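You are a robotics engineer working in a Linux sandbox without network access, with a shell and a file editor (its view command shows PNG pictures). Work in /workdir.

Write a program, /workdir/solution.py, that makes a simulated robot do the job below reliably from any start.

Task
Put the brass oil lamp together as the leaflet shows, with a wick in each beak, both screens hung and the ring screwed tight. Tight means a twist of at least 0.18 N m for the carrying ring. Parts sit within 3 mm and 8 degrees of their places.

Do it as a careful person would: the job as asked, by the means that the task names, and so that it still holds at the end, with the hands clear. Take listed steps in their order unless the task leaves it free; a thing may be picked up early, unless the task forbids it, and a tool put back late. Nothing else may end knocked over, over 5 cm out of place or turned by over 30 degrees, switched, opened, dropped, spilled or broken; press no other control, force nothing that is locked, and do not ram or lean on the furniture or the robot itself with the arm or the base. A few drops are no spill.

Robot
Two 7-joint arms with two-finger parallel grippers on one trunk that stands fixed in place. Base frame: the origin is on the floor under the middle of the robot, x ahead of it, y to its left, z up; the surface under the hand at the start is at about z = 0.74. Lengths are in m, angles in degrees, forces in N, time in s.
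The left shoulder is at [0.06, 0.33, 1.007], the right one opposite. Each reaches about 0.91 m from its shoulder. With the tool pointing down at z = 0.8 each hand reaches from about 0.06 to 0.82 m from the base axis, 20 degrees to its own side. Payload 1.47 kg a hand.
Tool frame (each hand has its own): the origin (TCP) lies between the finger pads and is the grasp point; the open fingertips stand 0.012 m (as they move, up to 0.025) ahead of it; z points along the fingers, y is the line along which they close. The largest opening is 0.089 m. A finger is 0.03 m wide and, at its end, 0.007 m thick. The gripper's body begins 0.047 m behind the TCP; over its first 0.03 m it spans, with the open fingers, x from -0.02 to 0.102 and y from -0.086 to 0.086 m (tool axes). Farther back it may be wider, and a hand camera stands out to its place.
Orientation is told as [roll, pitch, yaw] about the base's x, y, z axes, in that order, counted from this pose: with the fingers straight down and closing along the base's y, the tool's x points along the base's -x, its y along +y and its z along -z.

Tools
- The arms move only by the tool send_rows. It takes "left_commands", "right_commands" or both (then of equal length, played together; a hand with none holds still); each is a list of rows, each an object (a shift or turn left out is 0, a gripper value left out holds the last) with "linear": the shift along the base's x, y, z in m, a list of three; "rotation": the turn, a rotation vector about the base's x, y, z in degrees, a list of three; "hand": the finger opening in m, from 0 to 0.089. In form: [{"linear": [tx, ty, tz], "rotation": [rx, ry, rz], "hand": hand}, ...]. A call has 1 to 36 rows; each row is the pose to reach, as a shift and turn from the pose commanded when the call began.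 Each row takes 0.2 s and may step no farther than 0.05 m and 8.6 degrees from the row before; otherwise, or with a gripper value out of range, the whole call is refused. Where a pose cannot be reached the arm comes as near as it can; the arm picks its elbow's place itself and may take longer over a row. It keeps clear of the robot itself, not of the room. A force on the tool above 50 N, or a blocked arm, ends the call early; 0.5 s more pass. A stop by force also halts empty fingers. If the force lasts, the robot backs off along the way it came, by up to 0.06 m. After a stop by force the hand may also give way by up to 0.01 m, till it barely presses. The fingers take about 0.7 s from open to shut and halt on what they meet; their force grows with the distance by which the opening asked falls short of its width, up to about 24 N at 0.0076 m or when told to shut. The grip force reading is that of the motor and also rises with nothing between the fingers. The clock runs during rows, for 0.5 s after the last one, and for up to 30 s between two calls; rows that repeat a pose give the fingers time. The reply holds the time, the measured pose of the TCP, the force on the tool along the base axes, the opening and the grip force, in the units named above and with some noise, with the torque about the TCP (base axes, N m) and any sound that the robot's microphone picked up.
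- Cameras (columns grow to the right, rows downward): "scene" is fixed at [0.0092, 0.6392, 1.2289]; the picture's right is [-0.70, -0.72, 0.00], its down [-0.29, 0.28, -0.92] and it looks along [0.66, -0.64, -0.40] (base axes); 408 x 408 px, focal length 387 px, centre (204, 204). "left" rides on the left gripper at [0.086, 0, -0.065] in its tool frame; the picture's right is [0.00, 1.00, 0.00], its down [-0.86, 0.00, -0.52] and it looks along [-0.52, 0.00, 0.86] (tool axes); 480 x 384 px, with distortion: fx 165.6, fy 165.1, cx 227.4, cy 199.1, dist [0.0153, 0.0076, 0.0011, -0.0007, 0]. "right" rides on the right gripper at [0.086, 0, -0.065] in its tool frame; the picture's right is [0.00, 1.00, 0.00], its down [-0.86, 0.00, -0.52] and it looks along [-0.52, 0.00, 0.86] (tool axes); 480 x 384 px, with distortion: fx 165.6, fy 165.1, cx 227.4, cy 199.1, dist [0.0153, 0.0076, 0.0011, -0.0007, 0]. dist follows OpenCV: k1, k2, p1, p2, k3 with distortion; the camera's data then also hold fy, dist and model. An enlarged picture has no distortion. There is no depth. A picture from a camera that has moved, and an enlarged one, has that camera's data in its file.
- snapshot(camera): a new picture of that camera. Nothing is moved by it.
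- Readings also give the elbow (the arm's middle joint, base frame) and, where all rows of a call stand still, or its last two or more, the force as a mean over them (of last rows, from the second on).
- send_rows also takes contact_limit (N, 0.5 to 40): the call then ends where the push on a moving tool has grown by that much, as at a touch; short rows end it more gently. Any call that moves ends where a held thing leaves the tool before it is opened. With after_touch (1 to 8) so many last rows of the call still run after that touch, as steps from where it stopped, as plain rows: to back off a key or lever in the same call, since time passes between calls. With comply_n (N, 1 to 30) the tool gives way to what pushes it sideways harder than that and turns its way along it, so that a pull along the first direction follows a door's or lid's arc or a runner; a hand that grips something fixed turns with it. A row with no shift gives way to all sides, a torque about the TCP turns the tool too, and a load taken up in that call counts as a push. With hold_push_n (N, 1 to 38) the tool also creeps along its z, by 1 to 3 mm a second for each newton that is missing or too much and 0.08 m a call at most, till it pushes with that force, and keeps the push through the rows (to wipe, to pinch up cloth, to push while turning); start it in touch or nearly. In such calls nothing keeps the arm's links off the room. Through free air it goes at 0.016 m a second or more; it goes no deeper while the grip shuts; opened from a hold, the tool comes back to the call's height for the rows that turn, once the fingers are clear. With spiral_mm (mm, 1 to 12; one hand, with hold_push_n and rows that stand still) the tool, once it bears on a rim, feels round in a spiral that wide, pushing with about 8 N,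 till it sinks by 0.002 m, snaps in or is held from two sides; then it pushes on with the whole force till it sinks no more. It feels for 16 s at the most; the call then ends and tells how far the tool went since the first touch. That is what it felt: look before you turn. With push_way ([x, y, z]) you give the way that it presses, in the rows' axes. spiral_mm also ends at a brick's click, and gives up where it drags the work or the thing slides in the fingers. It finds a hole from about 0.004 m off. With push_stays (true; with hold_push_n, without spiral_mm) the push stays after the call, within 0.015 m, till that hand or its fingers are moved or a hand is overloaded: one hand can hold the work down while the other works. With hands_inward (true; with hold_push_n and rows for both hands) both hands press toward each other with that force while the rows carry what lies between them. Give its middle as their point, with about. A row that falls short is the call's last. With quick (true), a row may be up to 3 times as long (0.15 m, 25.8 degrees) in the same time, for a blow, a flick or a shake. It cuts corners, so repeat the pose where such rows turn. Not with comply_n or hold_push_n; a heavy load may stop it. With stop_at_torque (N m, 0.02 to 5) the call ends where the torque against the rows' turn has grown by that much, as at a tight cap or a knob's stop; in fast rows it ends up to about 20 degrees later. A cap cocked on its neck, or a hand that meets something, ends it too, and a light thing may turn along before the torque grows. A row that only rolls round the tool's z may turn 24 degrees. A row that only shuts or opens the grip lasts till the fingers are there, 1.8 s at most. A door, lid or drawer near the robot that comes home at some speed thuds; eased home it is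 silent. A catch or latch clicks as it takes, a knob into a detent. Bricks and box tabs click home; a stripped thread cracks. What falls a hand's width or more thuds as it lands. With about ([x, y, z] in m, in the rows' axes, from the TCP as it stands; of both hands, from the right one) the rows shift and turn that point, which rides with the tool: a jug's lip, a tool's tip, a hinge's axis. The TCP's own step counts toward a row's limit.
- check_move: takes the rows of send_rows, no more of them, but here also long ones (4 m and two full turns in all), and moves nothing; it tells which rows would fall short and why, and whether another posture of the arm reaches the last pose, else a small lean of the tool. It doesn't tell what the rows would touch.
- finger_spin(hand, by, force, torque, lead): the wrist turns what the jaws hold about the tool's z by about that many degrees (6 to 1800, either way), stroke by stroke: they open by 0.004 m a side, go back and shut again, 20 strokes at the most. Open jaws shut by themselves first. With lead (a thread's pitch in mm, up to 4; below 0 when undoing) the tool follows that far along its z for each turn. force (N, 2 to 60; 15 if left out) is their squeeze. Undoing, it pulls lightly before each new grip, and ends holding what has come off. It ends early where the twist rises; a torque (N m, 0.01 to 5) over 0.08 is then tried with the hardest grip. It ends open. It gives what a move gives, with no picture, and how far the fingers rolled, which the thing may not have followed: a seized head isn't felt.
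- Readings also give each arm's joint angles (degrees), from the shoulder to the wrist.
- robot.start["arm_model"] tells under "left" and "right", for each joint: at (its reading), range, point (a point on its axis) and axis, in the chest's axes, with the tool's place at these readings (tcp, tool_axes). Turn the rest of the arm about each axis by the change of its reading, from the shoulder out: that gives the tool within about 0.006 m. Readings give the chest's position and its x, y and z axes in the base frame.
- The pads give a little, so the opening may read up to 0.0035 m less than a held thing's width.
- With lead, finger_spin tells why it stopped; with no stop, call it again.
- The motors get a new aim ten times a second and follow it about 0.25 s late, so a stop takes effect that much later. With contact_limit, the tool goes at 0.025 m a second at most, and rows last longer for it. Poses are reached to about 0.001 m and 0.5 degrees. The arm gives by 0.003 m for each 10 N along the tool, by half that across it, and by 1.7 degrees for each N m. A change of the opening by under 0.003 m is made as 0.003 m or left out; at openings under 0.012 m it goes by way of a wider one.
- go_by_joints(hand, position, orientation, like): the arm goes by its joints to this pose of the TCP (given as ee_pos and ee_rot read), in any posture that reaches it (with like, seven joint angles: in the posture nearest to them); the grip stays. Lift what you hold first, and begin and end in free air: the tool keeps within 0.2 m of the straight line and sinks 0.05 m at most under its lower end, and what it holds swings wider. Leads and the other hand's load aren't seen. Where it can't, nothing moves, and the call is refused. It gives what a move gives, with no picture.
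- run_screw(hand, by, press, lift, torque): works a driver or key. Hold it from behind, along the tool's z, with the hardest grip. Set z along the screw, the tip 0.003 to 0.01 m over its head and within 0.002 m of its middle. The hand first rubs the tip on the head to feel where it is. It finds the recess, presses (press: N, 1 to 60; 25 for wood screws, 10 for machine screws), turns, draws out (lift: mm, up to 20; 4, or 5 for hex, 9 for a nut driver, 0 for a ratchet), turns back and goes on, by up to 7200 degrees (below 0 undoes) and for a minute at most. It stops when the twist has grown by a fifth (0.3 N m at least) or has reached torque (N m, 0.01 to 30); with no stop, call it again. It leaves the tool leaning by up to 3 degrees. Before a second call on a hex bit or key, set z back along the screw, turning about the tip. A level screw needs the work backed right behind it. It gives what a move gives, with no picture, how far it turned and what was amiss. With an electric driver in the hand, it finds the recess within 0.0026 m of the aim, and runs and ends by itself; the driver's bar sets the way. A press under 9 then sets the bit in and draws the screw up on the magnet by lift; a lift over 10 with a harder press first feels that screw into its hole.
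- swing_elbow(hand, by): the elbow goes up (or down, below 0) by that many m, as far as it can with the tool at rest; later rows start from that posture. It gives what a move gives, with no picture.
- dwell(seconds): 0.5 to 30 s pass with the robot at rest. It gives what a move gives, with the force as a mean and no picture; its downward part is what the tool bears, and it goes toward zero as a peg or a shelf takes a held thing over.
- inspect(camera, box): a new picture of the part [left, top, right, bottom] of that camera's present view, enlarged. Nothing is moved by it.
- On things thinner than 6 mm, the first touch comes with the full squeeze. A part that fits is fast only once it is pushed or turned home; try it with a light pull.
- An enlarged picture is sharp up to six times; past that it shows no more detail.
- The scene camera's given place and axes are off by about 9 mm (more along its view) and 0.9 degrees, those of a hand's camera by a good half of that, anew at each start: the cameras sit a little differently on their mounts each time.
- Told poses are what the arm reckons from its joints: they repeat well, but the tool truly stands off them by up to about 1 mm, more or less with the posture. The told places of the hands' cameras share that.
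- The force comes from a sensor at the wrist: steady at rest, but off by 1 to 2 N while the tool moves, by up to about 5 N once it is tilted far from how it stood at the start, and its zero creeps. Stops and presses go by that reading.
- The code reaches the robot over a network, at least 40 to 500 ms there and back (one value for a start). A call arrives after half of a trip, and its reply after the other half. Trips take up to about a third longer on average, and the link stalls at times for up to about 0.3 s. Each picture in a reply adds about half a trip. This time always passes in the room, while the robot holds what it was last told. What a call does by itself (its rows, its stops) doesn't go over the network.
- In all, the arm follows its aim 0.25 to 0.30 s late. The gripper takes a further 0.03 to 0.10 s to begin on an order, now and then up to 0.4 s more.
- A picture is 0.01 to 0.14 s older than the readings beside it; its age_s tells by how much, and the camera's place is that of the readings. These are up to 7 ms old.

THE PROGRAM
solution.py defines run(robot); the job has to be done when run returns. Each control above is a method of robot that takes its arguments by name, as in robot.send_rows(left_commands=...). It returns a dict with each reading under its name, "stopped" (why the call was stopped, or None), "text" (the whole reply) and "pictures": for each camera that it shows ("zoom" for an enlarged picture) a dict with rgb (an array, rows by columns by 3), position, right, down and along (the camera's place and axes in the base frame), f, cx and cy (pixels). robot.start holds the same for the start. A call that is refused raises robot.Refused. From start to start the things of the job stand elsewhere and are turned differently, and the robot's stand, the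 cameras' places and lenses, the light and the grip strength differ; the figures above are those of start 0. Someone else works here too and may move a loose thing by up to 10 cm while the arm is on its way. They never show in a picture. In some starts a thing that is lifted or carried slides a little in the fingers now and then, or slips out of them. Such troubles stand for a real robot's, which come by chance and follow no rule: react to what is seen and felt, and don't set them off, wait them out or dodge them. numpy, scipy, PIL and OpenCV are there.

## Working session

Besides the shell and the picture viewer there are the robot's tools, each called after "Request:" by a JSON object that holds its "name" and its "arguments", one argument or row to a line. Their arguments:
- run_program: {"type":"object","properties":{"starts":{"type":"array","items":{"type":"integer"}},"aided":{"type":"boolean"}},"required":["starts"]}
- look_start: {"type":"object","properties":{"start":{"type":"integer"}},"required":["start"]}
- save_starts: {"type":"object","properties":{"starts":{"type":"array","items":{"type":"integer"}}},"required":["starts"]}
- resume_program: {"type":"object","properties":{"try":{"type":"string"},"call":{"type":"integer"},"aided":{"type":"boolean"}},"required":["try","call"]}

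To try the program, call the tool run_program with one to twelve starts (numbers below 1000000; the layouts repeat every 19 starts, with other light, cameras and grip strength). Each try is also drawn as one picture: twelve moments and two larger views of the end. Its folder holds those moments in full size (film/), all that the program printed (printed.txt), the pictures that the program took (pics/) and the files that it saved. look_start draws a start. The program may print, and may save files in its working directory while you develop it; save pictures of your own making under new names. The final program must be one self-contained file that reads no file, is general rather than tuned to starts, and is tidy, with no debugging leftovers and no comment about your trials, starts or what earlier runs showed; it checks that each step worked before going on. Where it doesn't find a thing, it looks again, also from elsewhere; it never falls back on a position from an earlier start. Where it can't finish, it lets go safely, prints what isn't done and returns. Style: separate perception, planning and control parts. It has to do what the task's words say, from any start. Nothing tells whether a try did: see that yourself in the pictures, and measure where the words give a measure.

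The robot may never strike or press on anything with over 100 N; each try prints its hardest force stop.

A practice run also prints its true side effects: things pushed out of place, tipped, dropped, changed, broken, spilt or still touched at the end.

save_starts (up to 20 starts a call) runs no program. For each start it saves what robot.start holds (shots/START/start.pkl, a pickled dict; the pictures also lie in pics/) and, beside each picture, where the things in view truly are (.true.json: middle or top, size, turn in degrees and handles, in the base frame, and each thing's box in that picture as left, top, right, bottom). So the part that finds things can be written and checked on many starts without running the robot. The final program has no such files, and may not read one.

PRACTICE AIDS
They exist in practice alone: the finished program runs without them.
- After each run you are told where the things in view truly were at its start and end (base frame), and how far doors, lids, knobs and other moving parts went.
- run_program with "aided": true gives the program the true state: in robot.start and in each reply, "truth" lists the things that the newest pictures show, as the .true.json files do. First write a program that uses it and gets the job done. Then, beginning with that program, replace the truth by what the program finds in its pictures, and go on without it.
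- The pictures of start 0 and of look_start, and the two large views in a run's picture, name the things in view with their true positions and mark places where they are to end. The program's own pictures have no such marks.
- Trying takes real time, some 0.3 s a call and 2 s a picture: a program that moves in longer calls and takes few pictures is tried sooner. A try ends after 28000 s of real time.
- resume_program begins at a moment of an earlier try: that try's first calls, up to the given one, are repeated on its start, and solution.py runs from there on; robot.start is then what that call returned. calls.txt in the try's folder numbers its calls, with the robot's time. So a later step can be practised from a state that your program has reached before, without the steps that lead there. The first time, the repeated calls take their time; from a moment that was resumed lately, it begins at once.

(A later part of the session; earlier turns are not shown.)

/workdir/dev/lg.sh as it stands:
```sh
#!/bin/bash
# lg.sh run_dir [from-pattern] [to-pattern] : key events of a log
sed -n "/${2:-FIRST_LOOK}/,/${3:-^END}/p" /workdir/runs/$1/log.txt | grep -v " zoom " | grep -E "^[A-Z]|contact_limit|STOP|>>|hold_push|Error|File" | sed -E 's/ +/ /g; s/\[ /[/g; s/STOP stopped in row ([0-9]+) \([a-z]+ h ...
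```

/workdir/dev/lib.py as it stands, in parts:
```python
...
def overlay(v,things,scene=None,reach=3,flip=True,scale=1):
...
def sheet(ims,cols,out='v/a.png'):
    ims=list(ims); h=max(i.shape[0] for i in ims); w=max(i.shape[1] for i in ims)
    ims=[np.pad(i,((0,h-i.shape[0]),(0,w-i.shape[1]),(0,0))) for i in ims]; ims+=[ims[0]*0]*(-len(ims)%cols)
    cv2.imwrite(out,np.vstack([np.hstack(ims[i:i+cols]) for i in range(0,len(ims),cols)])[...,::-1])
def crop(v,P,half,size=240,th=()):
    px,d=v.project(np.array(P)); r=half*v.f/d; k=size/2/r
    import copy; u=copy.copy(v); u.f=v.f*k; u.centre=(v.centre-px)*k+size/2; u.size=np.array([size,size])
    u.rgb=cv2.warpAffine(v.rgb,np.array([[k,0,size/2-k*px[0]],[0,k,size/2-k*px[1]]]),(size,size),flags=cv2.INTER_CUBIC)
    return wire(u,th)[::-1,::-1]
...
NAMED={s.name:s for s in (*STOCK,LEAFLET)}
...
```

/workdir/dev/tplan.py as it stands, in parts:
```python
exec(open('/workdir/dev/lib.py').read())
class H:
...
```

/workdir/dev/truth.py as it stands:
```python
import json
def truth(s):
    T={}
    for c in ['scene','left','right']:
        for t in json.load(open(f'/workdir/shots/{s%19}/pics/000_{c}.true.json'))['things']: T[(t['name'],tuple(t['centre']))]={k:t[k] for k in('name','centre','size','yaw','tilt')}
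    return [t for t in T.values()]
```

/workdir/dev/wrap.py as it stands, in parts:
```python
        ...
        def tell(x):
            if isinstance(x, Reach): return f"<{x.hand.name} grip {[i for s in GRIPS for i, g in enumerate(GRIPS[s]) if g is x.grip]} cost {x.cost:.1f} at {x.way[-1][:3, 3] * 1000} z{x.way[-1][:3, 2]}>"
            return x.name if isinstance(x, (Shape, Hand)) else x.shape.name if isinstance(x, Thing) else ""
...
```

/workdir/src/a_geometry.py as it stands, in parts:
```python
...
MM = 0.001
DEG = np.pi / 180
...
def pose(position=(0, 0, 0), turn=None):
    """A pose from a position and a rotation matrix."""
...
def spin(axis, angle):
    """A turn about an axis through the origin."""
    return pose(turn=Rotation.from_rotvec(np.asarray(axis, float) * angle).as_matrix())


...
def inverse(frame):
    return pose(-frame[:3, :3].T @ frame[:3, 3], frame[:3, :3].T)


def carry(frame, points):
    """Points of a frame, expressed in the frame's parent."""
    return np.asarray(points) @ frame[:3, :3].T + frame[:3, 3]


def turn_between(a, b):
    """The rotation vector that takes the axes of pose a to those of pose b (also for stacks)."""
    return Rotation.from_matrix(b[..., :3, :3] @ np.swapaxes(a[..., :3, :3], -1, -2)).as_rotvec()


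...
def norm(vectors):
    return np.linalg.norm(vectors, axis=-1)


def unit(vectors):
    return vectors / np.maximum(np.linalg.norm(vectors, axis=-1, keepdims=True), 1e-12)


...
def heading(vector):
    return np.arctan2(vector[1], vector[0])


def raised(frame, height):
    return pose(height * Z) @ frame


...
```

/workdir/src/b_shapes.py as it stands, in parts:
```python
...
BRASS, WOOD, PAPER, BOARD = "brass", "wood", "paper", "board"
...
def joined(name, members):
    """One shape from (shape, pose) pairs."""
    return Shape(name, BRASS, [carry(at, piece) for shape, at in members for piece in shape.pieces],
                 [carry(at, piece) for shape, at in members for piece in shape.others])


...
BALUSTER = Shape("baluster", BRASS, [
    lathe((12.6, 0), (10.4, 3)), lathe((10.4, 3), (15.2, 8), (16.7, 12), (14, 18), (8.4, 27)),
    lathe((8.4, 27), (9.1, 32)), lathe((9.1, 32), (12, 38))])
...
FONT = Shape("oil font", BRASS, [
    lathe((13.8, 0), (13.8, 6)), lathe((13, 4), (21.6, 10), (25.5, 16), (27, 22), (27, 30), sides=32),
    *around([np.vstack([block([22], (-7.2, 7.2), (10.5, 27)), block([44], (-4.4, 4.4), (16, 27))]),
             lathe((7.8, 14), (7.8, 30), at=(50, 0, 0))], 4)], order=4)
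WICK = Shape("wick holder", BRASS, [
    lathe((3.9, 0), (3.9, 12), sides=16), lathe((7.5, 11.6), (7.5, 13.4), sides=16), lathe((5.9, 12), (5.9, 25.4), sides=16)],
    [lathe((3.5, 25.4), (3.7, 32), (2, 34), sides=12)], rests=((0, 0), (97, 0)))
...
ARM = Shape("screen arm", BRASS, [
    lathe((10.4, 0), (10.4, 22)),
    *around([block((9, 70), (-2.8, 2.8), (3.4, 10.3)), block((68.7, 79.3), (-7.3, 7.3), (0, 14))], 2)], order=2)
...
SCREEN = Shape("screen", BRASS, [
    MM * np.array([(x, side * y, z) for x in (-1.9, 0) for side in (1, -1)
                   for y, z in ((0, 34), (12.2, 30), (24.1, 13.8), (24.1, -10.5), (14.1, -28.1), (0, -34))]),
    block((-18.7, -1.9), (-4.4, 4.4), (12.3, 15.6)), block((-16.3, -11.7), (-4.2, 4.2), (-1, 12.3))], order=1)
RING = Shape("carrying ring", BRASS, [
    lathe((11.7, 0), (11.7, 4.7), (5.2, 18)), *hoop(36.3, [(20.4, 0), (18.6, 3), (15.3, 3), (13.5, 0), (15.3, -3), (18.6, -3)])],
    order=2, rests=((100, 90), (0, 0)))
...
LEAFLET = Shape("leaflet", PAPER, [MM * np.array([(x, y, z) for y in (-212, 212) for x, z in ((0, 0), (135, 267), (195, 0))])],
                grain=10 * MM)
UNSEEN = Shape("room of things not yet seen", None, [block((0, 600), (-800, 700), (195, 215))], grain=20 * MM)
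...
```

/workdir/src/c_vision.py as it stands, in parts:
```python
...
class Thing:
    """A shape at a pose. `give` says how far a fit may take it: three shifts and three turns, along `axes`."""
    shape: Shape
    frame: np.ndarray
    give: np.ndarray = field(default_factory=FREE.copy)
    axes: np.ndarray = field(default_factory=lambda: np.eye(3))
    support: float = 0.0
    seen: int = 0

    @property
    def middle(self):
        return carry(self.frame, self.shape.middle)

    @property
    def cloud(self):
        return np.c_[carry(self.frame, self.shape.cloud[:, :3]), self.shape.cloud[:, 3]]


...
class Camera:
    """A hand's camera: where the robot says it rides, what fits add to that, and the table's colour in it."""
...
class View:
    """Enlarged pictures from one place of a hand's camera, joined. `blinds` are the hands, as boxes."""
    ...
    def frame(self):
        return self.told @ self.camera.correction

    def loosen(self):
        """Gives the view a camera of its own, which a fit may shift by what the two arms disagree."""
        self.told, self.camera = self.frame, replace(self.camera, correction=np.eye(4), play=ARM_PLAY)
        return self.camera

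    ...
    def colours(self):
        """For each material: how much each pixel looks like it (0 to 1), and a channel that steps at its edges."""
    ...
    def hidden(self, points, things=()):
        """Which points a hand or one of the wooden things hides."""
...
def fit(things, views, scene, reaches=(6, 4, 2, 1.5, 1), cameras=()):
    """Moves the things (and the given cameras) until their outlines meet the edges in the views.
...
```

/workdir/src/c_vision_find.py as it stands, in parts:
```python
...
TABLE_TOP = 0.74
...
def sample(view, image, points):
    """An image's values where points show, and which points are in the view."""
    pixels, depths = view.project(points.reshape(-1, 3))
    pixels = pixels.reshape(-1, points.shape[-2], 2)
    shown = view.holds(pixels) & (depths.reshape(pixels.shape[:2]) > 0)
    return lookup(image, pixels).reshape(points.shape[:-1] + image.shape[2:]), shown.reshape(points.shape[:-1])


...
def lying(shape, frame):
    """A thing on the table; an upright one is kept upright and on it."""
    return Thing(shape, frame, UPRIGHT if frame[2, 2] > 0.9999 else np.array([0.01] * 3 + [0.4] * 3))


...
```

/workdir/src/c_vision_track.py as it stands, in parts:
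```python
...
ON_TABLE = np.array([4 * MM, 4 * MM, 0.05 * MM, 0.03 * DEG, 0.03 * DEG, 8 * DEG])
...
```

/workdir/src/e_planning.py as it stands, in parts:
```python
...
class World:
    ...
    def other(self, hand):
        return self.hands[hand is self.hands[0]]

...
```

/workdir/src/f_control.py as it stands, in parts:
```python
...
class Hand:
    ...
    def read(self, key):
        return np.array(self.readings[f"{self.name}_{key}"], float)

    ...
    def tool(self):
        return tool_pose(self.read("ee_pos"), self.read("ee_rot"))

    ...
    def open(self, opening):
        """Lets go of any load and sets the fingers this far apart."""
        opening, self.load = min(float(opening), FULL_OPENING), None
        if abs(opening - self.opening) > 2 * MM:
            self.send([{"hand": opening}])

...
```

```bash
cd /workdir && dev/lg.sh 015_start1 "MAKE_ROOM" | grep -v "^MOUNT" | cut -c1-170; grep -B4 -A1 "slipped" runs/015_start1/log.txt | grep -v zoom | cut -c1-260 | head -20
```

```text
MAKE_ROOM
PICK <right grip [0] cost 0.0 at [648.7 -187.9 930.5] z[0 0 -1]>
CONFIRM foot True d[0.3 -0.1 0 ] r[0 0 0.1]
 41 t81 r n=20 c4 P[649.1 -186.6 931.2] F[0 0.2 0 ] T[-3 -1 0] g22.7 
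 45 t96 r n=22 c8 P[367.3 -1 936.5] F[-0.2 -0.7 -9.1] T[-2 0 1] g6.7 TOUCH 18
PICK <left grip [1] cost 0.0 at [524.7 335.9 790.4] z[-0.6 0 -0.8]>
CONFIRM baluster True d[0.9 0.5 0 ] r[0 0 -1.6]
 54 t114 l n=21 c4 P[525.6 336.2 790.2] F[-0.3 0 0.2] T[-1 -6 -1] g40.0 
INSERT left <left grip [] cost 0.0 at [374.4 -9.4 830.3] z[-0.4 0.4 -0.8]>
LOCATE#2 baluster d[0.2 0.1 0.3] sup 0.61/131 | foot d[-0.4 1.2 0 ] | cam [-0.2 0.2 -0.2]
LOCATE#3 baluster d[-0.1 0.1 0.6] sup 0.62/142 | foot d[-0.5 0.5 0 ] | cam [0 0.2 -0.2]
 65 t135 l n=36 c6 P[373.5 -7.2 868 ] F[-0.1 -0.2 -1.2] T[-4 -6 -1] g23.0 
 66 t138 l n=12 c6 P[373.6 -8 830.3] F[-0.7 0.6 0.5] T[-6 -6 -1] g23.0 
PICK <right grip [0] cost 0.2 at [621.2 44.2 778.7] z[-0.2 0.6 -0.8]>
CONFIRM drip dish True d[1.7 1.1 0 ] r[0 0 0.4]
 75 t159 r n=20 c4 P[623.3 44.3 779.2] F[-0.3 -0.2 0.2] T[0 -6 -3] g38.1 
 77 t163 r n=9 P[623.1 45.6 864.2] F[0 -0.2 0.1] T[1 -1 0] g0.0 STOP stopped in row 9 (right hand): the held thing left the tool; the commanded pose is now the measured o
MISHAP in mount the drip dish slipped out of the fingers
TAKE_STOCK
CONFIRM drip dish False d[0 0 0]
PICK <right grip [0] cost 0.2 at [620.4 43.7 778.7] z[-0.1 0.6 -0.8]>
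CONFIRM drip dish True d[1.5 1.2 0 ] r[0 0 0.3]
 111 t217 r n=20 c4 P[621.6 45.2 778.9] F[-0.1 -0.1 0.2] T[-2 -2 0] g38.4 
INSERT right <right grip [] cost 0.1 at [371.7 -2 857.1] z[-0.6 0.1 -0.8]>
LOCATE#20 drip dish d[-1.7 0.5 -0.7] r[-0.1 0.2 -0.1] sup 0.99/248 | foot d[0.2 -0.2 0 ] | cam [-0.1 0 -0.5]
LOCATE#21 drip dish d[0.2 0 0 ] r[0 -0.1 0 ] sup 1.00/242 | foot d[0.1 -0.4 0 ] | cam [0 0.2 -0.5]
 122 t238 r n=36 c6 P[370 -1.9 858.5] F[0.6 0.5 -1.6] T[-1 -4 1] g22.1 
 123 t239 r n=4 c6 P[370.3 -2.5 857.1] F[-0.3 2.4 1 ] T[8 7 1] g22.1 
PICK <left grip [0] cost 0.1 at [448.5 53.2 771.2] z[-0.6 -0.1 -0.8]>
CONFIRM bead True d[0.4 -0.7 0 ] r[0 0 1.6]
 132 t263 l n=21 c4 P[448.4 52.2 770.7] F[-0.4 0 -0.1] T[-3 -5 1] g42.9 
INSERT left <left grip [] cost 0.1 at [365.7 -4.9 868.8] z[0.1 0.6 -0.8]>
LOCATE#23 bead d[-0.4 0 0.3] sup 0.56/35 | foot d[-0.2 -0.7 0 ] | cam [-0.1 0.1 -0.3]
LOCATE#24 bead d[-0.1 0 0.4] sup 0.70/34 | foot d[0.1 0.3 0 ] | cam [-0.1 -0.2 -0.4]
 143 t288 l n=36 c6 P[366.4 -4.4 868.8] F[0.3 2.9 0.5] T[4 -13 -6] g26.9 
 144 t289 l n=1 c6 P[366.3 -4.5 868.8] F[1.5 5.7 3.4] T[5 -11 -6] g26.9 
PICK <right grip [0] cost 0.0 at [396.4 168.8 783.9] z[0 0 -1]>
CONFIRM oil font True d[1.2 1.3 0 ] r[0 0 0.2]
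 154 t311 r n=20 c4 P[397 170.6 783.9] F[0.2 -0.4 -0.2] T[6 3 1] g68.8 
 156 t314 r n=9 P[397.3 170.4 831.1] F[0.3 -0.4 -0.4] T[6 4 1] g0.0 STOP stopped in row 6 (right hand): the held thing left the tool; the commanded pose is now the measur
MISHAP in mount the oil font slipped out of the fingers
TAKE_STOCK
CONFIRM oil font False d[0 0 0]
PICK <right grip [0] cost 0.0 at [395.2 169.5 783.9] z[0 0 -1]>
CONFIRM oil font True d[1.5 1.1 0 ] r[0 0 0.2]
 191 t370 r n=20 c4 P[396.7 170.4 783.3] F[-0.1 -0.1 0.3] T[1 -1 1] g68.8 
INSERT right <right grip [] cost 0.9 at [366.3 -1.9 903.5] z[0 0 -1]>
LOCATE#39 oil font d[-1.5 -0.6 1.2] r[0.1 0 -0.1] sup 0.97/346 | foot d[-0.2 1.2 0 ] | cam [0.1 -1 -2 ]
LOCATE#40 oil font d[0.3 0.1 -0.3] r[0 0.1 0.1] sup 0.98/336 | foot d[0.2 -0.1 0 ] | cam [0.1 -0.9 -1.6]
 202 t389 r n=28 c6 P[367.5 -1.5 904.6] F[0.7 -0.1 -2.5] T[8 0 1] g51.8 
PICK <right grip [0] cost 0.0 at [535.4 -584.5 779.2] z[0 0 -1]>
CONFIRM wick holder True d[0.1 -1 0 ] r[0 0 -1.4]
 209 t405 r n=21 c4 P[535.7 -585.6 778.4] F[0.1 -0.2 0 ] T[3 2 1] g28.2 
INSERT right <right grip [] cost 0.0 at [332.4 -37.2 915.5] z[0 0 -1]>
LOCATE#42 wick holder d[0.2 0 0 ] sup 0.68/21 | foot d[0.2 0.4 0 ] r[0 0 -0.3] | cam [0.2 0.3 -1.6]
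LOCATE#43 wick holder d[0.1 0 -0.6] sup 0.50/12 | foot d[0.2 -0.5 0 ] r[0 0 0.1] | cam [0.2 0.4 -1.7]
 220 t422 r n=17 c6 P[332 -37.3 913.7] F[-0.4 -1.4 1.6] T[6 5 1] g12.2 
PICK <left grip [0] cost 0.0 at [492.8 -35.8 779.2] z[0 0 -1]>
CONFIRM wick holder True d[0.3 -0.5 0 ] r[0 0 1.3]
 229 t440 l n=20 c4 P[493.1 -36.5 778.9] F[-0.9 0 -0.4] T[-1 -15 1] g27.5 
INSERT left <left grip [] cost 0.0 at [330.3 33.3 915.4] z[0 0 -1]>
LOCATE#45 wick holder d[0.1 0 -0.5] sup 0.80/20 | foot d[-0.6 -0.4 0 ] r[0 0 -0.5] | cam [0.2 -0.3 -0.8]
LOCATE#46 wick holder d[-0.4 0 0 ] sup 0.88/12 | foot d[0.1 -0.2 0 ] | cam [0.2 -0.4 -0.8]
 240 t456 l n=17 c6 P[330.4 33.7 913.8] F[-1.8 0.8 1.5] T[5 -12 0] g11.5 
PICK <left grip [0] cost 0.0 at [362.9 -257.6 779.2] z[0 0 -1]>
CONFIRM wick holder True d[0 -1.1 0 ] r[0 0 0.4]
 247 t470 l n=20 c4 P[362.8 -258.3 779.5] F[-1 -0.5 -0.3] T[6 -15 0] g27.5 
INSERT left <left grip [] cost 0.0 at [401.9 -35.9 916.1] z[0 0 -1]>
LOCATE#48 wick holder d[0 0 1.3] sup 0.67/12 | foot d[0.6 -0.6 0 ] r[0 0 0.1] | cam [-0.1 -0.5 -1.1]
LOCATE#49 wick holder d[-0.4 0 -0.2] sup 1.00/9 | foot d[-0.2 0.1 0 ] r[0 0 -0.1] | cam [-0.1 -0.6 -0.9]
 258 t485 l n=17 c6 P[402.4 -37.6 917.3] F[-1.9 0.4 2.6] T[9 -8 0] g11.5 
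PICK <left grip [7] cost 1.4 at [382.4 -275.3 766.7] z[0 0 -1]>
CONFIRM wick holder True d[0 -1.3 0 ] r[0 0 1.1]
 266 t499 l n=20 c4 P[382.3 -277 766.5] F[-0.8 -0.3 -0.2] T[4 -12 0] g19.5 
INSERT left <left grip [] cost 0.5 at [419.4 45.2 904.1] z[-0.8 -0.5 0.1]>
LOCATE#51 wick holder d[0.1 0 1 ] sup 0.73/48 | foot d[-0.3 -0.5 0 ] r[0 0 -1.8] | cam [0.1 -0.7 -1.5]
LOCATE#52 wick holder d[-0.6 0.1 0.5] sup 0.92/41 | foot d[0.2 0.2 0 ] r[0 0 -0.1] | cam [0.2 -0.6 -1.3]
 277 t519 l n=17 c6 P[421.8 45.2 902.7] F[-0.2 0.3 3.6] T[-9 12 -2] g11.5 
PICK <left grip [0] cost 0.0 at [682.7 180.2 780.8] z[0 0 -1]>
CONFIRM cover True d[0.4 0.5 0 ] r[0 0 1.3]
 285 t533 l n=21 c4 P[682.6 180.4 780.2] F[-0.7 -0.5 -0.7] T[5 -10 -2] g36.5 
INSERT left <left grip [] cost 0.0 at [366 -2 928.1] z[0 0 -1]>
LOCATE#54 cover d[0.2 0.4 0.5] r[-0.1 0 0 ] sup 0.95/136 | foot d[-0.4 0 0 ] r[0 0 -0.1] | cam [0.1 -0.8 -1 ]
LOCATE#55 cover d[-0.2 0.2 -0.1] sup 0.90/125 | foot d[-0.1 0.1 0 ] r[0 0 -0.1] | cam [0.3 -0.5 -1.1]
 296 t552 l n=27 c6 P[365.9 -1 927.9] F[-0.3 -0.1 0 ] T[12 -12 1] g20.5 TOUCH 27
PICK <left grip [0] cost 0.0 at [464.2 -183.6 768.8] z[0 0 -1]>
CONFIRM screen arm True d[0.3 -0.6 0 ]
 302 t563 l n=20 c4 P[464.8 -183.9 769.9] F[-0.8 -0.8 -0.1] T[12 -11 0] g37.1 
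INSERT left <left grip [] cost 0.0 at [365.6 -2.2 943 ] z[0 0 -1]>
LOCATE#57 screen arm d[-0.7 0.1 0.5] r[0 -0.1 0 ] sup 0.90/215 | foot d[0.1 -0.3 0 ] r[0 0 -0.1] | cam [0.2 -0.2 -1.1]
LOCATE#58 screen arm d[0 0.2 -0.4] r[0 0.1 0 ] sup 0.91/225 | foot d[0.2 -0.1 0 ] r[0 0 0.1] | cam [0 -0.3 -1.2]
 313 t580 l n=22 c6 P[366.6 -1.5 961.6] F[0.9 0.7 -2.3] T[15 -19 -1] g20.8 TOUCH 16
LOCATE#59 screen arm d[0 0.2 0.6] r[0 -1.6 0.1] sup 0.91/225 | foot d[0.1 0.2 0 ] | cam [-0.3 0.4 -1.3]
LOCATE#60 screen arm d[0.1 0 -0.4] r[0 -0.1 0 ] sup 0.93/225 | foot d[-0.2 0.1 0 ] | cam [0 -0.2 -1.4]
 321 t592 l n=22 c6 P[366.4 -1.9 962.9] F[-1.8 0.4 -0.2] T[19 -15 1] g20.8 TOUCH 16
LOCATE#61 screen arm d[-0.1 0 -0.3] r[0 -0.2 0.1] sup 0.92/222 | foot d[-0.1 0 0 ] r[0 0 -0.1] | cam [0.1 -0.2 -1.3]
LOCATE#62 screen arm d[0.1 0 0.3] sup 0.93/228 | foot d[0 0.1 0 ] | cam [0.1 -0.1 -1.2]
 329 t603 l n=22 c6 P[366.2 -0.8 961.8] F[-0.9 -0.1 -1.3] T[15 -15 1] g20.8 TOUCH 16
MISHAP in insert the screen arm does not go into its seat
MISHAP in mount the screen arm does not go into its seat
END cpu 43 calls 330
  74 t154 r rows n=1 P[623.1  46.  863.1] F[-0.2  0.3  0.2] T[-7. -4. -1.] g38.1 
  75 t159 r rows n=20 contact_limit=4 P[623.3  44.3 779.2] F[-0.3 -0.2  0.2] T[ 0. -6. -3.] g38.1 
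  76 t160 r rows n=1 P[623.1  44.4 779.2] F[-0.5  0.3  0.2] T[-6. -9. -3.] g22.1 
  77 t163 r rows n=9 P[623.1  45.6 864.2] F[ 0.  -0.2  0.1] T[ 1. -1.  0.] g0.0 STOP stopped in row 9 (right hand): the held thing left the tool; the commanded pose is now the measured one
MISHAP in mount the drip dish slipped out of the fingers
TAKE_STOCK
--
  153 t306 r rows n=1 P[397.2 170.4 868.2] F[ 0.1 -0.3 -0.5] T[4. 1. 1.] g68.8 
  154 t311 r rows n=20 contact_limit=4 P[397.  170.6 783.9] F[ 0.2 -0.4 -0.2] T[6. 3. 1.] g68.8 
  155 t313 r rows n=1 P[397.3 170.5 784.3] F[ 0.4 -0.5 -0.3] T[9. 1. 2.] g51.8 
  156 t314 r rows n=9 P[397.3 170.4 831.1] F[ 0.3 -0.4 -0.4] T[6. 4. 1.] g0.0 STOP stopped in row 6 (right hand): the held thing left the tool; the commanded pose is now the measured one
MISHAP in mount the oil font slipped out of the fingers
TAKE_STOCK
```

```bash
cd /workdir && sed -n '311,315p' runs/015_start1/calls.txt; sed -n '398,402p' runs/015_start0/calls.txt; cat > solution.py <<'EOF'
import numpy as np
def show(tag,r,h='left'):
    print(tag,round(r['time'],1),np.round(np.array(r[h+'_ee_pos'])*1000,1),r[h+'_ee_rot'],r[h+'_ft_force'],r[h+'_wrist_torque'],r[h+'_finger_gap'],r['stopped'])
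def run(robot):
    r=robot.start; show('start',r)
    if r['left_finger_gap']>.015:
        r=robot.send_rows(left_commands=[{}]*3,hold_push_n=6,spiral_mm=2,push_way=[0,0,-1]); show('spiral',r); print(r['text'][:500])
        r=robot.dwell(seconds=.5); show('dwell',r)
    else:
        for i in range(22):
            r=robot.send_rows(left_commands=[{'rotation':[0,0,-5.*(k+1)]} for k in range(6 if i<5 else 1 if abs(r['left_wrist_torque'][2])>.2 else 2)]); show(i,r)
            if r['left_wrist_torque'][2]>.4: break
        print(r['text'][:900])
        r=robot.dwell(seconds=2); show('dwell',r)
        r=robot.send_rows(left_commands=[{'hand':.03}]); show('open',r)
EOF
```

```text
311 574.8 s inspect
312 576.4 s send_rows
313 580.2 s send_rows
314 582.9 s send_rows
315 583.1 s inspect
398 780.9 s send_rows
399 783.5 s send_rows
400 785.0 s send_rows
401 792.9 s send_rows
402 794.6 s send_rows
```

Request:
{"name": "resume_program", "arguments": {
  "try": "015_start1",
  "call": 313
}}

```text
start 1: the program ran to its end; ended at 602 s after 2 calls; force stops 0; side effects: ol arm is still touched; picture: runs/016_start1/film.png
truly, at the start (base frame, m): lamp foot middle [0.65, -0.189, 0.844], turned -1.0 degrees; lamp baluster middle [0.516, 0.337, 0.759], turned 121.0 degrees; drip dish middle [0.621, 0.05, 0.75], turned -101.0 degrees; brass bead middle [0.446, 0.053, 0.75], turned 145.0 degrees; oil font middle [0.398, 0.169, 0.755], turned 93.0 degrees; wick holder middle [0.494, -0.036, 0.757], turned -113.0 degrees; wick holder middle [0.394, -0.286, 0.747], turned -128.0 degrees; wick holder middle [0.536, -0.586, 0.757], turned -89.0 degrees; wick holder middle [0.364, -0.258, 0.757], turned 177.0 degrees; domed cover middle [0.684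, 0.181, 0.753], turned 94.0 degrees; screen arm middle [0.465, -0.184, 0.751], turned 98.0 degrees; lamp screen middle [0.676, -0.059, 0.746], turned 133.0 degrees; lamp screen middle [0.443, -0.27, 0.746], turned 113.0 degrees; carrying ring middle [0.593, -0.539, 0.748], turned -72.0 degrees; wick stand middle [0.372, -0.4, 0.753], turned -90.0 degrees; screen rest middle [0.557, -0.384, 0.772], turned -105.0 degrees
truly, at the end (base frame, m): lamp foot middle [0.367, -0.001, 0.844], turned 2.0 degrees; lamp baluster middle [0.367, -0.001, 0.799], turned 80.0 degrees; drip dish middle [0.367, -0.002, 0.828], turned -35.0 degrees; brass bead middle [0.367, -0.002, 0.848], turned 31.0 degrees; oil font middle [0.367, -0.002, 0.873], turned 44.0 degrees; wick holder middle [0.333, 0.034, 0.893], turned -122.0 degrees; wick holder middle [0.403, 0.033, 0.893], turned -75.0 degrees; wick holder middle [0.332, -0.036, 0.893], turned -6.0 degrees; wick holder middle [0.402, -0.038, 0.893], turned -179.0 degrees; domed cover middle [0.367, -0.002, 0.901], turned 67.0 degrees; screen arm middle [0.368, -0.001, 0.925], turned 133.0 degrees; lamp screen middle [0.676, -0.059, 0.746], turned 133.0 degrees; lamp screen middle [0.443, -0.27, 0.746], turned 113.0 degrees; carrying ring middle [0.593, -0.539, 0.748], turned -72.0 degrees; wick stand middle [0.372, -0.4, 0.753], turned -90.0 degrees; screen rest middle [0.557, -0.384, 0.772], turned -105.0 degrees
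start 580.2 [366.6  -1.4 961.7] [0.0, 0.2, 134.2] [0.9, 0.7, -2.3] [0.15, -0.19, -0.01] 0.0208 stopped in row 16 (left hand): the force on the tool changed by as much as was asked; the commanded pose now lies on the row's line, as far along as the tool got
spiral 600.3 [367.4  -1.2 942.4] [0.2, 0.2, 133.4] [-5.6, 1.1, 7.6] [0.21, -0.11, 0.0] 0.0208 None
time: 600.3
left_ee_pos: [0.3674, -0.0012, 0.9424]
left_ee_rot: [0.2, 0.2, 133.4]
left_ft_force: [-5.6, 1.1, 7.6]
left_mean force: [-0.87, -0.23, 3.76]
left_wrist_torque: [0.21, -0.11, 0.0]
left_finger_gap: 0.0208
left_grip_force: 28.3
left_joint angles: [44.1, -1.9, 2.9, 123.3, 0.4, 58.4, 0.2]
left_elbow: [0.0891, 0.2981, 1.302]
right_ee_pos: [0.3098, -0.38, 1.1106]
right_ee_rot: [0.1, -14.8, 81.5]
right_ft_force: [0.0, -0.6, 0.0]
right_mean force: [-0.02, -0.5, 0.08]
right_wrist_torque: [0.08,
dwell 601.5 [367.4  -1.1 942.4] [0.2, 0.2, 133.4] [-5.3, 1.0, 7.3] [0.21, -0.1, 0.0] 0.0208 None
```

Request:
{"name": "resume_program", "arguments": {
  "try": "015_start0",
  "call": 400
}}

```text
start 0: the program ran to its end; ended at 812 s after 20 calls; force stops 0; side effects: none; picture: runs/017_start0/film.png
truly, at the start (base frame, m): lamp foot middle [0.744, -0.048, 0.844], turned -88.0 degrees; lamp baluster middle [0.87, 0.082, 0.759], turned 124.0 degrees; drip dish middle [0.667, 0.102, 0.75], turned -98.0 degrees; brass bead middle [0.64, -0.112, 0.75], turned 13.0 degrees; oil font middle [0.484, 0.035, 0.755], turned 56.0 degrees; wick holder middle [0.618, -0.514, 0.757], turned -165.0 degrees; wick holder middle [0.728, -0.139, 0.757], turned -88.0 degrees; wick holder middle [0.444, -0.466, 0.747], turned 17.0 degrees; wick holder middle [0.761, -0.381, 0.757], turned -130.0 degrees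; domed cover middle [0.618, 0.414, 0.753], turned -74.0 degrees; screen arm middle [0.661, -0.472, 0.751], turned 175.0 degrees; lamp screen middle [0.555, -0.11, 0.746], turned 170.0 degrees; lamp screen middle [0.541, -0.205, 0.746], turned 154.0 degrees; carrying ring middle [0.601, -0.318, 0.748], turned 21.0 degrees; wick stand middle [0.46, -0.34, 0.753], turned -99.0 degrees; screen rest middle [0.687, -0.3, 0.772], turned -90.0 degrees
truly, at the end (base frame, m): lamp foot middle [0.466, 0.028, 0.844], turned -95.0 degrees; lamp baluster middle [0.467, 0.029, 0.799], turned -16.0 degrees; drip dish middle [0.467, 0.028, 0.828], turned 73.0 degrees; brass bead middle [0.466, 0.028, 0.848], turned 79.0 degrees; oil font middle [0.466, 0.029, 0.873], turned 123.0 degrees; wick holder middle [0.439, 0.071, 0.893], turned -42.0 degrees; wick holder middle [0.424, 0.002, 0.893], turned -71.0 degrees; wick holder middle [0.493, -0.013, 0.893], turned 139.0 degrees; wick holder middle [0.507, 0.056, 0.893], turned -97.0 degrees; domed cover middle [0.466, 0.028, 0.901], turned -122.0 degrees; screen arm middle [0.466, 0.029, 0.925], turned -58.0 degrees; lamp screen middle [0.507, -0.037, 0.916], turned -58.0 degrees; lamp screen middle [0.405, 0.121, 0.749], turned 12.0 degrees; carrying ring middle [0.466, 0.028, 0.965], turned 170.0 degrees; wick stand middle [0.46, -0.34, 0.753], turned -99.0 degrees
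468.7  30.4 983.5] [-0.2, -0.3, 143.8] [-0.4, 2.9, 0.5] [0.0, 0.12, 0.04] 0.0068 None
3 792.8 [469.2  30.8 983.4] [-0.1, -0.4, 113.8] [1.8, 3.4, -0.1] [-0.04, 0.13, 0.04] 0.0068 None
4 794.7 [470.1  30.9 983.1] [-0.1, -0.4, 83.9] [4.0, 1.3, -0.2] [-0.03, 0.15, 0.05] 0.0068 None
5 795.9 [470.3  30.8 983.1] [-0.1, -0.4, 74.1] [3.9, 1.0, -0.1] [0.02, 0.12, 0.06] 0.0068 None
6 797.0 [470.5  30.7 983. ] [-0.2, -0.4, 64.2] [3.4, 1.5, -0.2] [-0.01, 0.12, 0.1] 0.0072 None
7 798.1 [470.6  30.5 982.9] [-0.2, -0.4, 54.1] [4.5, 1.9, -0.2] [0.01, 0.16, 0.13] 0.0072 None
8 799.3 [470.8  30.3 982.9] [-0.2, -0.5, 44.3] [4.4, 2.0, -0.3] [-0.02, 0.17, 0.15] 0.0072 None
9 800.5 [469.   28.5 983. ] [-0.2, -0.4, 34.2] [3.5, -2.4, -0.1] [0.02, 0.18, 0.2] 0.0072 None
10 801.6 [469.1  28.3 983. ] [-0.2, -0.4, 24.1] [3.7, -2.0, -0.3] [-0.05, 0.17, 0.24] 0.0072 None
11 802.5 [469.1  28.2 983. ] [-0.2, -0.4, 19.2] [3.4, -2.3, -0.3] [0.02, 0.13, 0.26] 0.0072 None
12 803.5 [469.1  28.1 983. ] [-0.2, -0.4, 14.1] [3.4, -2.5, -0.2] [0.0, 0.17, 0.3] 0.0072 None
13 804.4 [469.1  28.1 983.2] [-0.2, -0.4, 9.1] [2.7, -2.5, -0.2] [0.01, 0.09, 0.3] 0.0072 None
14 805.3 [468.9  28.  983.1] [-0.2, -0.4, 4.2] [2.7, -2.6, -0.2] [0.03, 0.15, 0.38] 0.0072 None
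15 806.3 [468.3  27.8 983. ] [-0.2, -0.4, -0.8] [1.2, -2.6, -0.3] [0.02, 0.15, 0.4] 0.0072 None
16 807.2 [467.6  28.2 982.9] [-0.2, -0.3, -5.6] [0.0, -2.0, -0.1] [0.0, 0.16, 0.39] 0.0072 None
17 808.2 [467.6  28.1 982.9] [-0.2, -0.3, -10.4] [-0.9, -2.1, -0.2] [0.0, 0.11, 0.49] 0.0072 None
time: 808.2
left_ee_pos: [0.4676, 0.0281, 0.9829]
left_ee_rot: [-0.2, -0.3, -10.4]
left_ft_force: [-0.9, -2.1, -0.2]
left_wrist_torque: [0.0, 0.11, 0.49]
left_finger_gap: 0.0072
left_grip_force: 23.4
left_joint angles: [12.8, 6.9, 25.0, 106.8, -3.1, 66.6, -151.5]
left_elbow: [0.136, 0.2901, 1.2921]
right_ee_pos: [0.3096, -0.3801, 1.1105]
right_ee_rot: [0.1, -15.0, 68.6]
right_ft_force: [0.6, -0.3, -0.6]
right_wrist_torque: [0.04, 0.09, 0.04]
right_finger_gap: 0.0888
right_grip_force: 0.1
right_joint angles: [-26.5, -43.2, 0.3, 130.5, 15.1, 94.0, 86.0]
right_elbow: [-0.085, -0.2569, 1.2559]
left joints allow a turn about the tool's z of: [20.0, -330.0]
chest position: [-0.0001, -0.0, 1.0069]
chest axes: [[1.0, 0.0, 0.0], [0.0, 1.0, 0.0001], [0.0, -0.0001, 1.0]]
dwell 810.9 [467.6  28.1 982.9] [-0.2, -0.3, -10.8] [-0.8, -1.9, -0.2] [0.01, 0.15, 0.25] 0.0072 None
open 812.0 [468.5  28.9 984. ] [-0.2, -0.3, -11.4] [1.2, 0.1, -0.5] [-0.02, 0.18, -0.01] 0.0296 None
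```

```bash
cd /workdir
cat >> dev/lib.py <<'EOF'
NAMED[UNSEEN.name]=UNSEEN
def load_run(name):
    import copy
    d=pickle.load(open(f'runs/{name}/log.pkl','rb')); cams={}
    def view(n,shared=False):
        e=d['views'][n]; v=View.__new__(View); v.rgb=cv2.imdecode(e['rgb'],1); v.told,v.f,v.centre,v.size,v.blinds=(e[k] for k in('told','f','centre','size','blinds'))
        c=Camera(**copy.deepcopy(e['camera'])); last=[x for x in d['views'].values() if x['hand']==e['hand']][-1]['camera']
        if c.table_colour is None: c.table_colour=last['table_colour']
        v.camera=cams.setdefault(e['hand'],Camera(**copy.deepcopy(last))) if shared else c; v.hand=e['hand']; v.truth=e['truth']; v.n=n; v.tool=e['tool']; return v
    return d,view,cams
def as_things(l): return [Thing(NAMED[n],f.copy()) for n,f in l]
EOF
cat > dev/t5.py <<'EOF'
exec(open('/workdir/dev/lib.py').read())
for run in sys.argv[1:]:
    d,view,cams=load_run(run); ns=sorted(d['views']); V=[view(n,True) for n in ns[2:10]]
    recs=[r for r in d['log'] if r['kind']=='confirm' and len(r['views'])==1 and r['ok']]
    th=as_things(recs[0]['scene']); s=int(run.split('start')[1])
    recs=[r for r in recs if any(np.allclose(t.frame[:2,3],r['scene'][r['part']][1][:2,3],atol=.003) for t in th)]
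    C=[view(r['views'][0],True) for r in recs]
    def report(tag):
        out=[]
        for r,v in zip(recs,C):
            t=min(th,key=lambda t:norm(t.frame[:3,3]-r['scene'][r['part']][1][:3,3])); u=Thing(t.shape,t.frame,ON_TABLE); fit([u],[v],[x for x in th if x is not t],(5,3,2,1.5,1))
            ax=unit(v.frame[:3,0]*(1,1,0)); dd=(u.middle-t.middle)*1000; out.append(f"{v.hand[0]}{dd@np.cross(Z,ax):.1f},{dd@ax:.1f}")
        print(tag,' '.join(out),'|',*[f"{h} {c.correction[:3,3]*1000} {np.degrees(turn_between(np.eye(4),c.correction))}" for h,c in cams.items()])
    report('before')
    for t in th: t.give=lying(t.shape,t.frame).give
    for k in (1,2,20):
        use=[v for h in('left','right') for v in [v for v in C if v.hand==h][:k]]
        fit([t for t in th if t.shape is not LEAFLET],V+use,th,(3,2,1.5,1,1),list(cams.values())); report(f'k={k}')
EOF
export OMP_NUM_THREADS=1 OPENBLAS_NUM_THREADS=1; python3 dev/t5.py 015_start0 015_start1
```

```text
before l0.5,0.2 r-0.6,0.6 l1.2,0.1 r-1.5,0.4 l0.1,-0.2 r-0.7,-0.8 r-0.9,0.8 r-0.8,-0.4 r-0.6,0.2 l0.0,0.3 r-0.4,-0.6 r1.0,1.1 r0.8,0.9 r-0.1,0.2 | left [ 2.09 -0.18  6.22] [ 0.05 -0.34 -0.2 ] right [-1.46 -2.05 -3.82] [ 0.42 -0.6  -0.49]
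k=1 l0.0,0.0 r-0.2,0.1 l1.0,0.2 r-1.1,0.1 l0.1,-0.6 r-0.6,-0.7 r-0.3,0.3 r-0.5,-0.5 r-1.1,-0.0 l-0.3,0.4 r-0.2,-0.6 r0.3,0.6 r0.1,0.4 r-0.2,-0.0 | left [2.02 0.11 5.98] [ 0.08 -0.35 -0.17] right [-1.83 -2.34 -3.45] [ 0.4  -0.56 -0.48]
k=2 l0.0,-0.0 r-0.1,0.1 l0.1,0.0 r-0.3,0.1 l0.2,-0.6 r-0.2,-0.6 r0.0,0.2 r-0.1,-0.5 r-0.4,-0.1 l-0.2,0.4 r0.1,-0.5 r0.6,0.4 r0.4,0.2 r0.1,-0.1 | left [ 2.06 -0.1   5.85] [ 0.05 -0.35 -0.17] right [-1.92 -2.97 -3.21] [ 0.33 -0.56 -0.48]
k=20 l-0.0,0.0 r-0.0,0.0 l0.1,0.0 r-0.1,0.1 l0.0,-0.0 r-0.0,-0.0 r0.0,0.0 r-0.0,-0.0 r-0.0,0.0 l-0.0,0.0 r-0.3,-0.1 r0.0,0.0 r0.0,0.0 r0.0,0.0 | left [ 2.24 -0.28  5.37] [ 0.01 -0.37 -0.19] right [-1.68 -2.84 -2.82] [ 0.36 -0.58 -0.49]
before r0.3,0.2 l0.9,-0.6 r0.6,2.0 r0.5,1.1 l-0.3,-0.8 r1.9,0.1 r1.7,-0.8 r0.7,0.5 l0.6,0.2 l0.9,0.8 l1.2,0.7 l0.2,-0.4 l0.7,-0.4 | left [-0.04  5.7  -5.06] [-0.59 -0.91  0.02] right [-1.02 -3.52  2.15] [-0.08 -0.07 -0.05]
k=1 r0.1,0.0 l0.1,-0.0 r0.4,1.6 r0.3,0.8 l-0.5,-0.6 r1.7,-0.1 r1.5,-1.0 r0.7,0.4 l0.3,0.3 l0.5,1.0 l0.3,0.8 l0.1,-0.3 l0.4,-0.1 | left [ 0.14  6.11 -5.02] [-0.54 -0.92 -0.01] right [-1.28 -3.42  2.16] [-0.09 -0.05 -0.03]
k=2 r-0.1,-0.1 l0.1,-0.0 r0.0,0.2 r-0.2,-0.6 l-0.0,-0.0 r1.5,-0.4 r1.3,-1.4 r0.6,-0.2 l0.3,0.7 l0.6,1.2 l0.4,1.0 l0.1,0.1 l0.6,0.0 | left [ 0.17  5.9  -4.95] [-0.58 -0.92 -0.04] right [-1.68 -2.98  2.05] [-0.04 -0.02  0.05]
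k=20 r0.0,-0.1 l0.2,-0.0 r0.1,0.9 r-0.0,0.0 l-0.0,-0.0 r0.1,0.1 r-0.2,-0.9 r0.0,-0.0 l0.0,0.0 l0.0,0.0 l-0.0,-0.0 l-0.0,0.0 l0.2,-0.0 | left [ 0.27  6.2  -5.48] [-0.55 -0.95 -0.  ] right [-1.42 -2.34  2.03] [ 0.04 -0.04  0.01]
```

```bash
cd /workdir && cat > dev/ov.py <<'EOF'
# ov.py run idx... : overlays of logged fits
exec(open('/workdir/dev/lib.py').read())
d,view,_=load_run(sys.argv[1]); ims=[]
for k in map(int,sys.argv[2:]):
    r=d['log'][k]
    th=as_things(r.get('after') if r['kind']=='locate' else r['scene']); p=th[r['part']]; p.frame=r['held'] if r['kind']=='locate' else r['after']
    for i,n in enumerate(r['views'][:2]):
        v=view(n)
        if r['kind']=='locate': v.told=r['corr'][i]; v.camera.correction=np.eye(4)
        im=overlay(v,[p],th,flip=False)
        if r['kind']=='locate' and r['lamp']:
            L=Thing(joined('l',[(th[j].shape,th[j].frame) for j in r['lamp']]),np.eye(4)); v.rgb,keep=im,v.rgb; im=overlay(v,[L],[t for j,t in enumerate(th) if j not in r['lamp']],flip=False)
        ims.append(im[::-1,::-1])
sheet(ims,int(os.environ.get('C',4)))
EOF
sed -i 's/^        v=view(n)$/        v=view(n); v.colours/' dev/ov.py; python3 dev/ov.py 015_start0 4 31 51 55
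```

```text
(no output)
```

View /workdir/v/a.png

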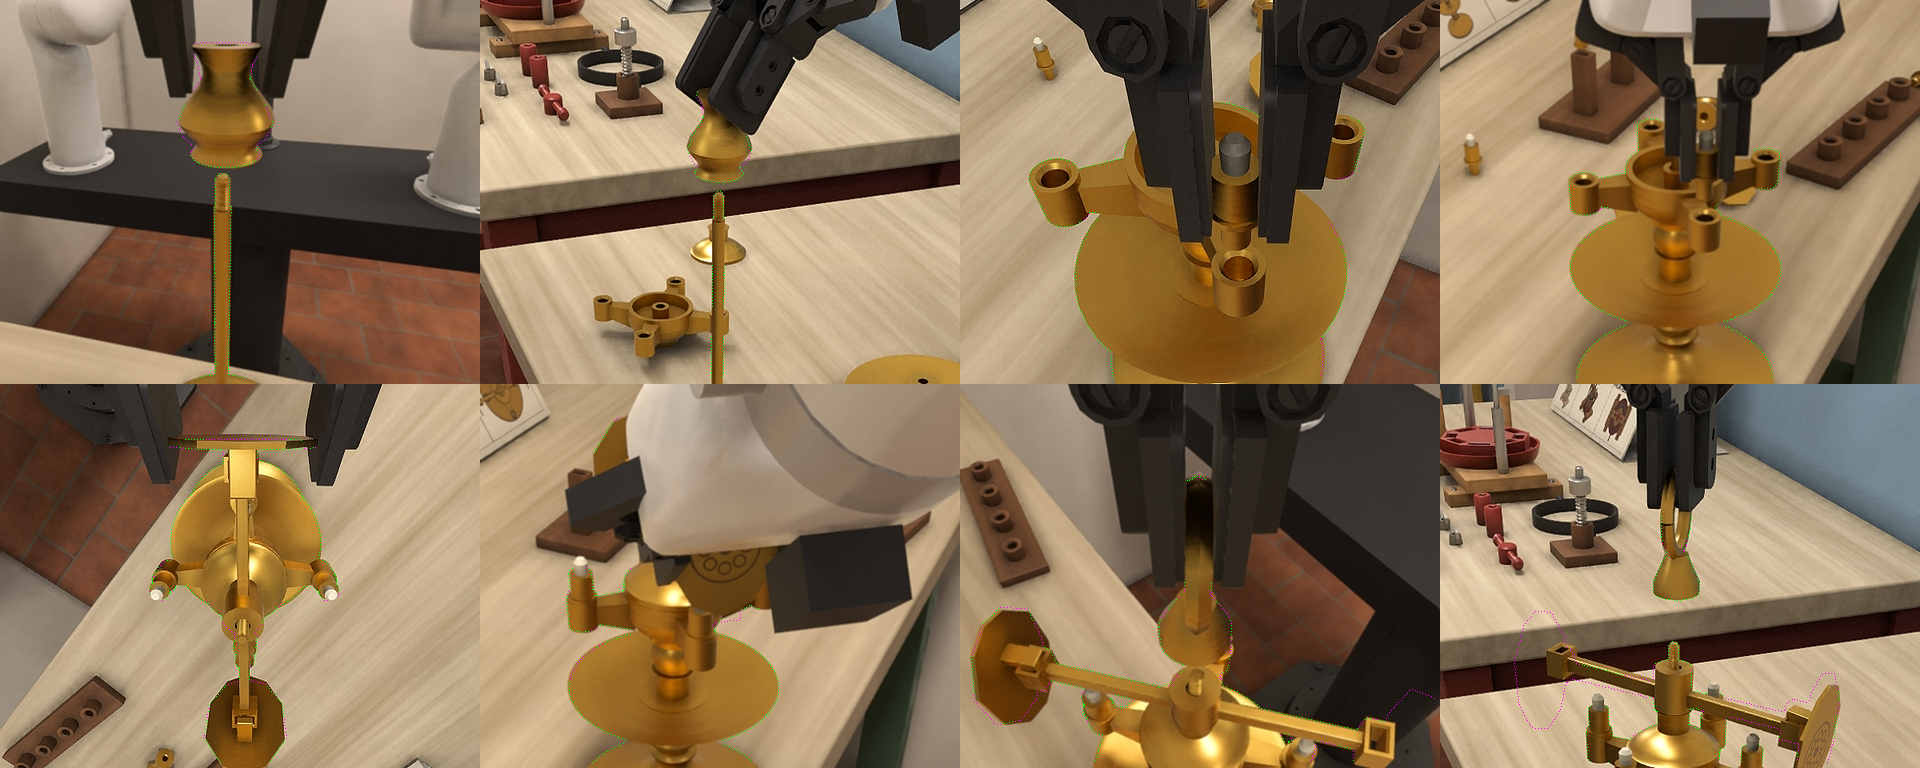

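```bash
cd /workdir && cat > src/c_vision_track.py <<'EOF'


# ======================================================================================
# Perception: keeping track of known things
# ======================================================================================

ON_TABLE = np.array([4 * MM, 4 * MM, 0.05 * MM, 0.03 * DEG, 0.03 * DEG, 8 * DEG])
ON_ROD = np.array([0.1 * MM, 0.1 * MM, 0.05 * MM, 0.03 * DEG, 0.03 * DEG, 8 * DEG])
IN_SEAT = np.array([0.7 * MM, 0.7 * MM, 1.5 * MM, 2 * DEG, 2 * DEG, 4 * DEG])
IN_HAND = np.array([1.5 * MM, 0.2 * MM, 1.5 * MM, 0.15 * DEG, 0.4 * DEG, 0.15 * DEG])
SLID = np.array([6 * MM, 0.5 * MM, 6 * MM, 2 * DEG, 15 * DEG, 2 * DEG])


def settle(thing):
    """Sets a thing that all but touches the table onto it, and gives a lying round one its standard roll."""
    if not thing.shape.order and thing.frame[2, 2] < 0.99:
        thing.frame = thing.frame @ spin(Z, heading(thing.frame[2, :2]))
    sunk = TABLE_TOP - carry(thing.frame, thing.shape.vertices)[:, 2].min()
    if abs(sunk) < 3 * MM:
        thing.frame = raised(thing.frame, sunk)
    return thing


def visible_fill(thing, views, scene):
    """How much of a thing's inside has its colour, where no hand and nothing wooden hides it."""
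    points, values = carry(thing.frame, thing.shape.core), []
    for view in views:
        likeness, shown = sample(view, view.colours[thing.shape.colour][0], points)
        values += list(likeness[shown & ~view.hidden(points, [other for other in scene if other.shape.colour == WOOD])])
    return np.mean(values) if len(values) > 5 else 1.0


def confirm(part, views, scene):
    """Refines the place of a thing on the table. Returns False if the views show that it isn't there."""
    trial = Thing(part.shape, part.frame, ON_TABLE)
    others = [thing for thing in scene if thing is not part]
    fit([trial], views, others, (5, 3, 2, 1.5, 1))
    if visible_fill(trial, views, others) < 0.55 or (trial.seen > 20 and trial.support < 0.4):
        return False
    if trial.seen > 20:
        part.frame = trial.frame
    return True


def as_one(members):
    """Parts of the lamp as one thing that stands on the table and turns about the rod."""
    base = pose((*members[0].frame[:2, 3], TABLE_TOP))
    shape = joined("lamp", [(part.shape, inverse(base) @ part.frame) for part in members])
    shape.middle = shape.middle * Z
    return Thing(shape, base, ON_TABLE if shape.order else np.r_[ON_TABLE[:5], 0.01 * DEG])


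def shift_members(members, body):
    """Lets parts of the lamp follow the thing that was made of them and has been fitted."""
    base = pose((*members[0].frame[:2, 3], TABLE_TOP))
    motion = pose((*body.frame[:2, 3], TABLE_TOP)) @ spin(Z, heading(body.frame[:2, 0])) @ inverse(base)
    for part in members:
        part.frame = motion @ part.frame


def locate_lamp(lamp, views, scene, held=()):
    """Refines the poses of the lamp, of its font and arm, and of any held thing. Returns whether the lamp is there.

    They are found in the reckoning of the arm that took the first view.
    """
    cameras = [view.loosen() for view in views[1:]]
    rigid = [part for part in lamp if part.shape not in (SCREEN, RING)]
    body = as_one(rigid)
    fit([body, *held], views, [thing for thing in scene if thing not in rigid] + [body], (6, 4, 3, 2, 1.5, 1, 1), cameras)
    if body.seen > 40 and body.support < 0.35:
        return False
    shift_members(lamp, body)
    for host, guest in ((FONT, WICK), (ARM, SCREEN)):
        if members := [part for part in lamp if part.shape in (host, guest)]:
            turning = [part for part in members if part in rigid]
            body = replace(as_one(turning), give=ON_ROD)
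            fit([body], views, [thing for thing in scene if thing not in turning], (3, 2, 1, 1))
            shift_members(members, body)
    return True


def locate_load(load, tool, views, scene):
    """A held part as the views show it; it is searched for more widely if it seems to have slid in the fingers."""
    others = [thing for thing in scene if thing is not load]
    trials = [Thing(load.shape, load.frame, give, tool[:3, :3]) for give in (IN_HAND, SLID)]
    for trial, reaches in zip(trials, ((3, 2, 1.5, 1), (14, 11, 8, 6, 4, 3, 2, 1.5, 1))):
        fit([trial], views, others, reaches)
    near, far = trials
    return far if far.seen > 25 and far.support > near.support + 0.2 else near


def seen_in_seat(part, views, scene):
    """The part as fitted where it should sit, and whether it is there: None if the views can't tell."""
    trial = Thing(part.shape, part.frame, IN_SEAT)
    fit([trial], views, [thing for thing in scene if thing is not part], (3, 2.5, 2, 1.5, 1))
    if trial.seen < 20:
        return None
    near = norm(trial.middle - part.middle) < 3 * MM and norm(np.cross(trial.frame[:3, 2], part.frame[:3, 2])) < 8 * DEG
    return near and trial.support > 0.35
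EOF
python3 - <<'EOF'
p='/workdir/src/b_shapes.py'; s=open(p).read()
s=s.replace('''                 [carry(at, piece) for shape, at in members for piece in shape.others])''','''                 [carry(at, piece) for shape, at in members for piece in shape.others], int(any(shape.order for shape, _ in members)))''')
open(p,'w').write(s)
p='/workdir/src/c_vision.py'; s=open(p).read()
s=s.replace('''    support: float = 0.0
    seen: int = 0
''','''    support: float = 0.0
    seen: int = 0
    certain: bool = True
''')
open(p,'w').write(s)
EOF
python3 - <<'EOF'
exec(open('/workdir/dev/lib.py').read())
d,view,_=load_run('015_start0'); r=d['log'][4]; th=as_things(r['after']); ims=[]
v=view(r['views'][0]); ims.append(crop(v,carry(r['held'],(0,0,.019)),.028,600,[Thing(BALUSTER,r['held'])]))
r=d['log'][55]; th=as_things(r['after']); sc=[t for t in th if t.shape is SCREEN]
V=[view(n) for n in r['views']]; V[1].told=r['corr'][1]; V[1].camera.correction=np.eye(4)
for t in sc:
    u=Thing(SCREEN,t.frame,np.array([.003]*3+[.2]*3)); fit([u],V,[x for x in th if x is not t],(6,4,3,2,1.5,1,1))
    a=[x for x in th if x.shape is ARM][0]; L=inverse(a.frame)@u.frame
    print(u.support,u.seen,L[:3,3]*1000,Rotation.from_matrix(L[:3,:3]).as_euler('xyz',degrees=True))
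    if u.support>.3: ims.append(crop(V[0],u.middle,.045,600,[u,a]))
sheet(ims,2)
EOF
```

```text
0.033639268301751304 92 [-86.41   1.48   3.86] [   3.62   -4.11 -178.17]
0.9470641701309769 108 [87.9  -1.78 -2.69] [-1.    6.79 -0.65]
```

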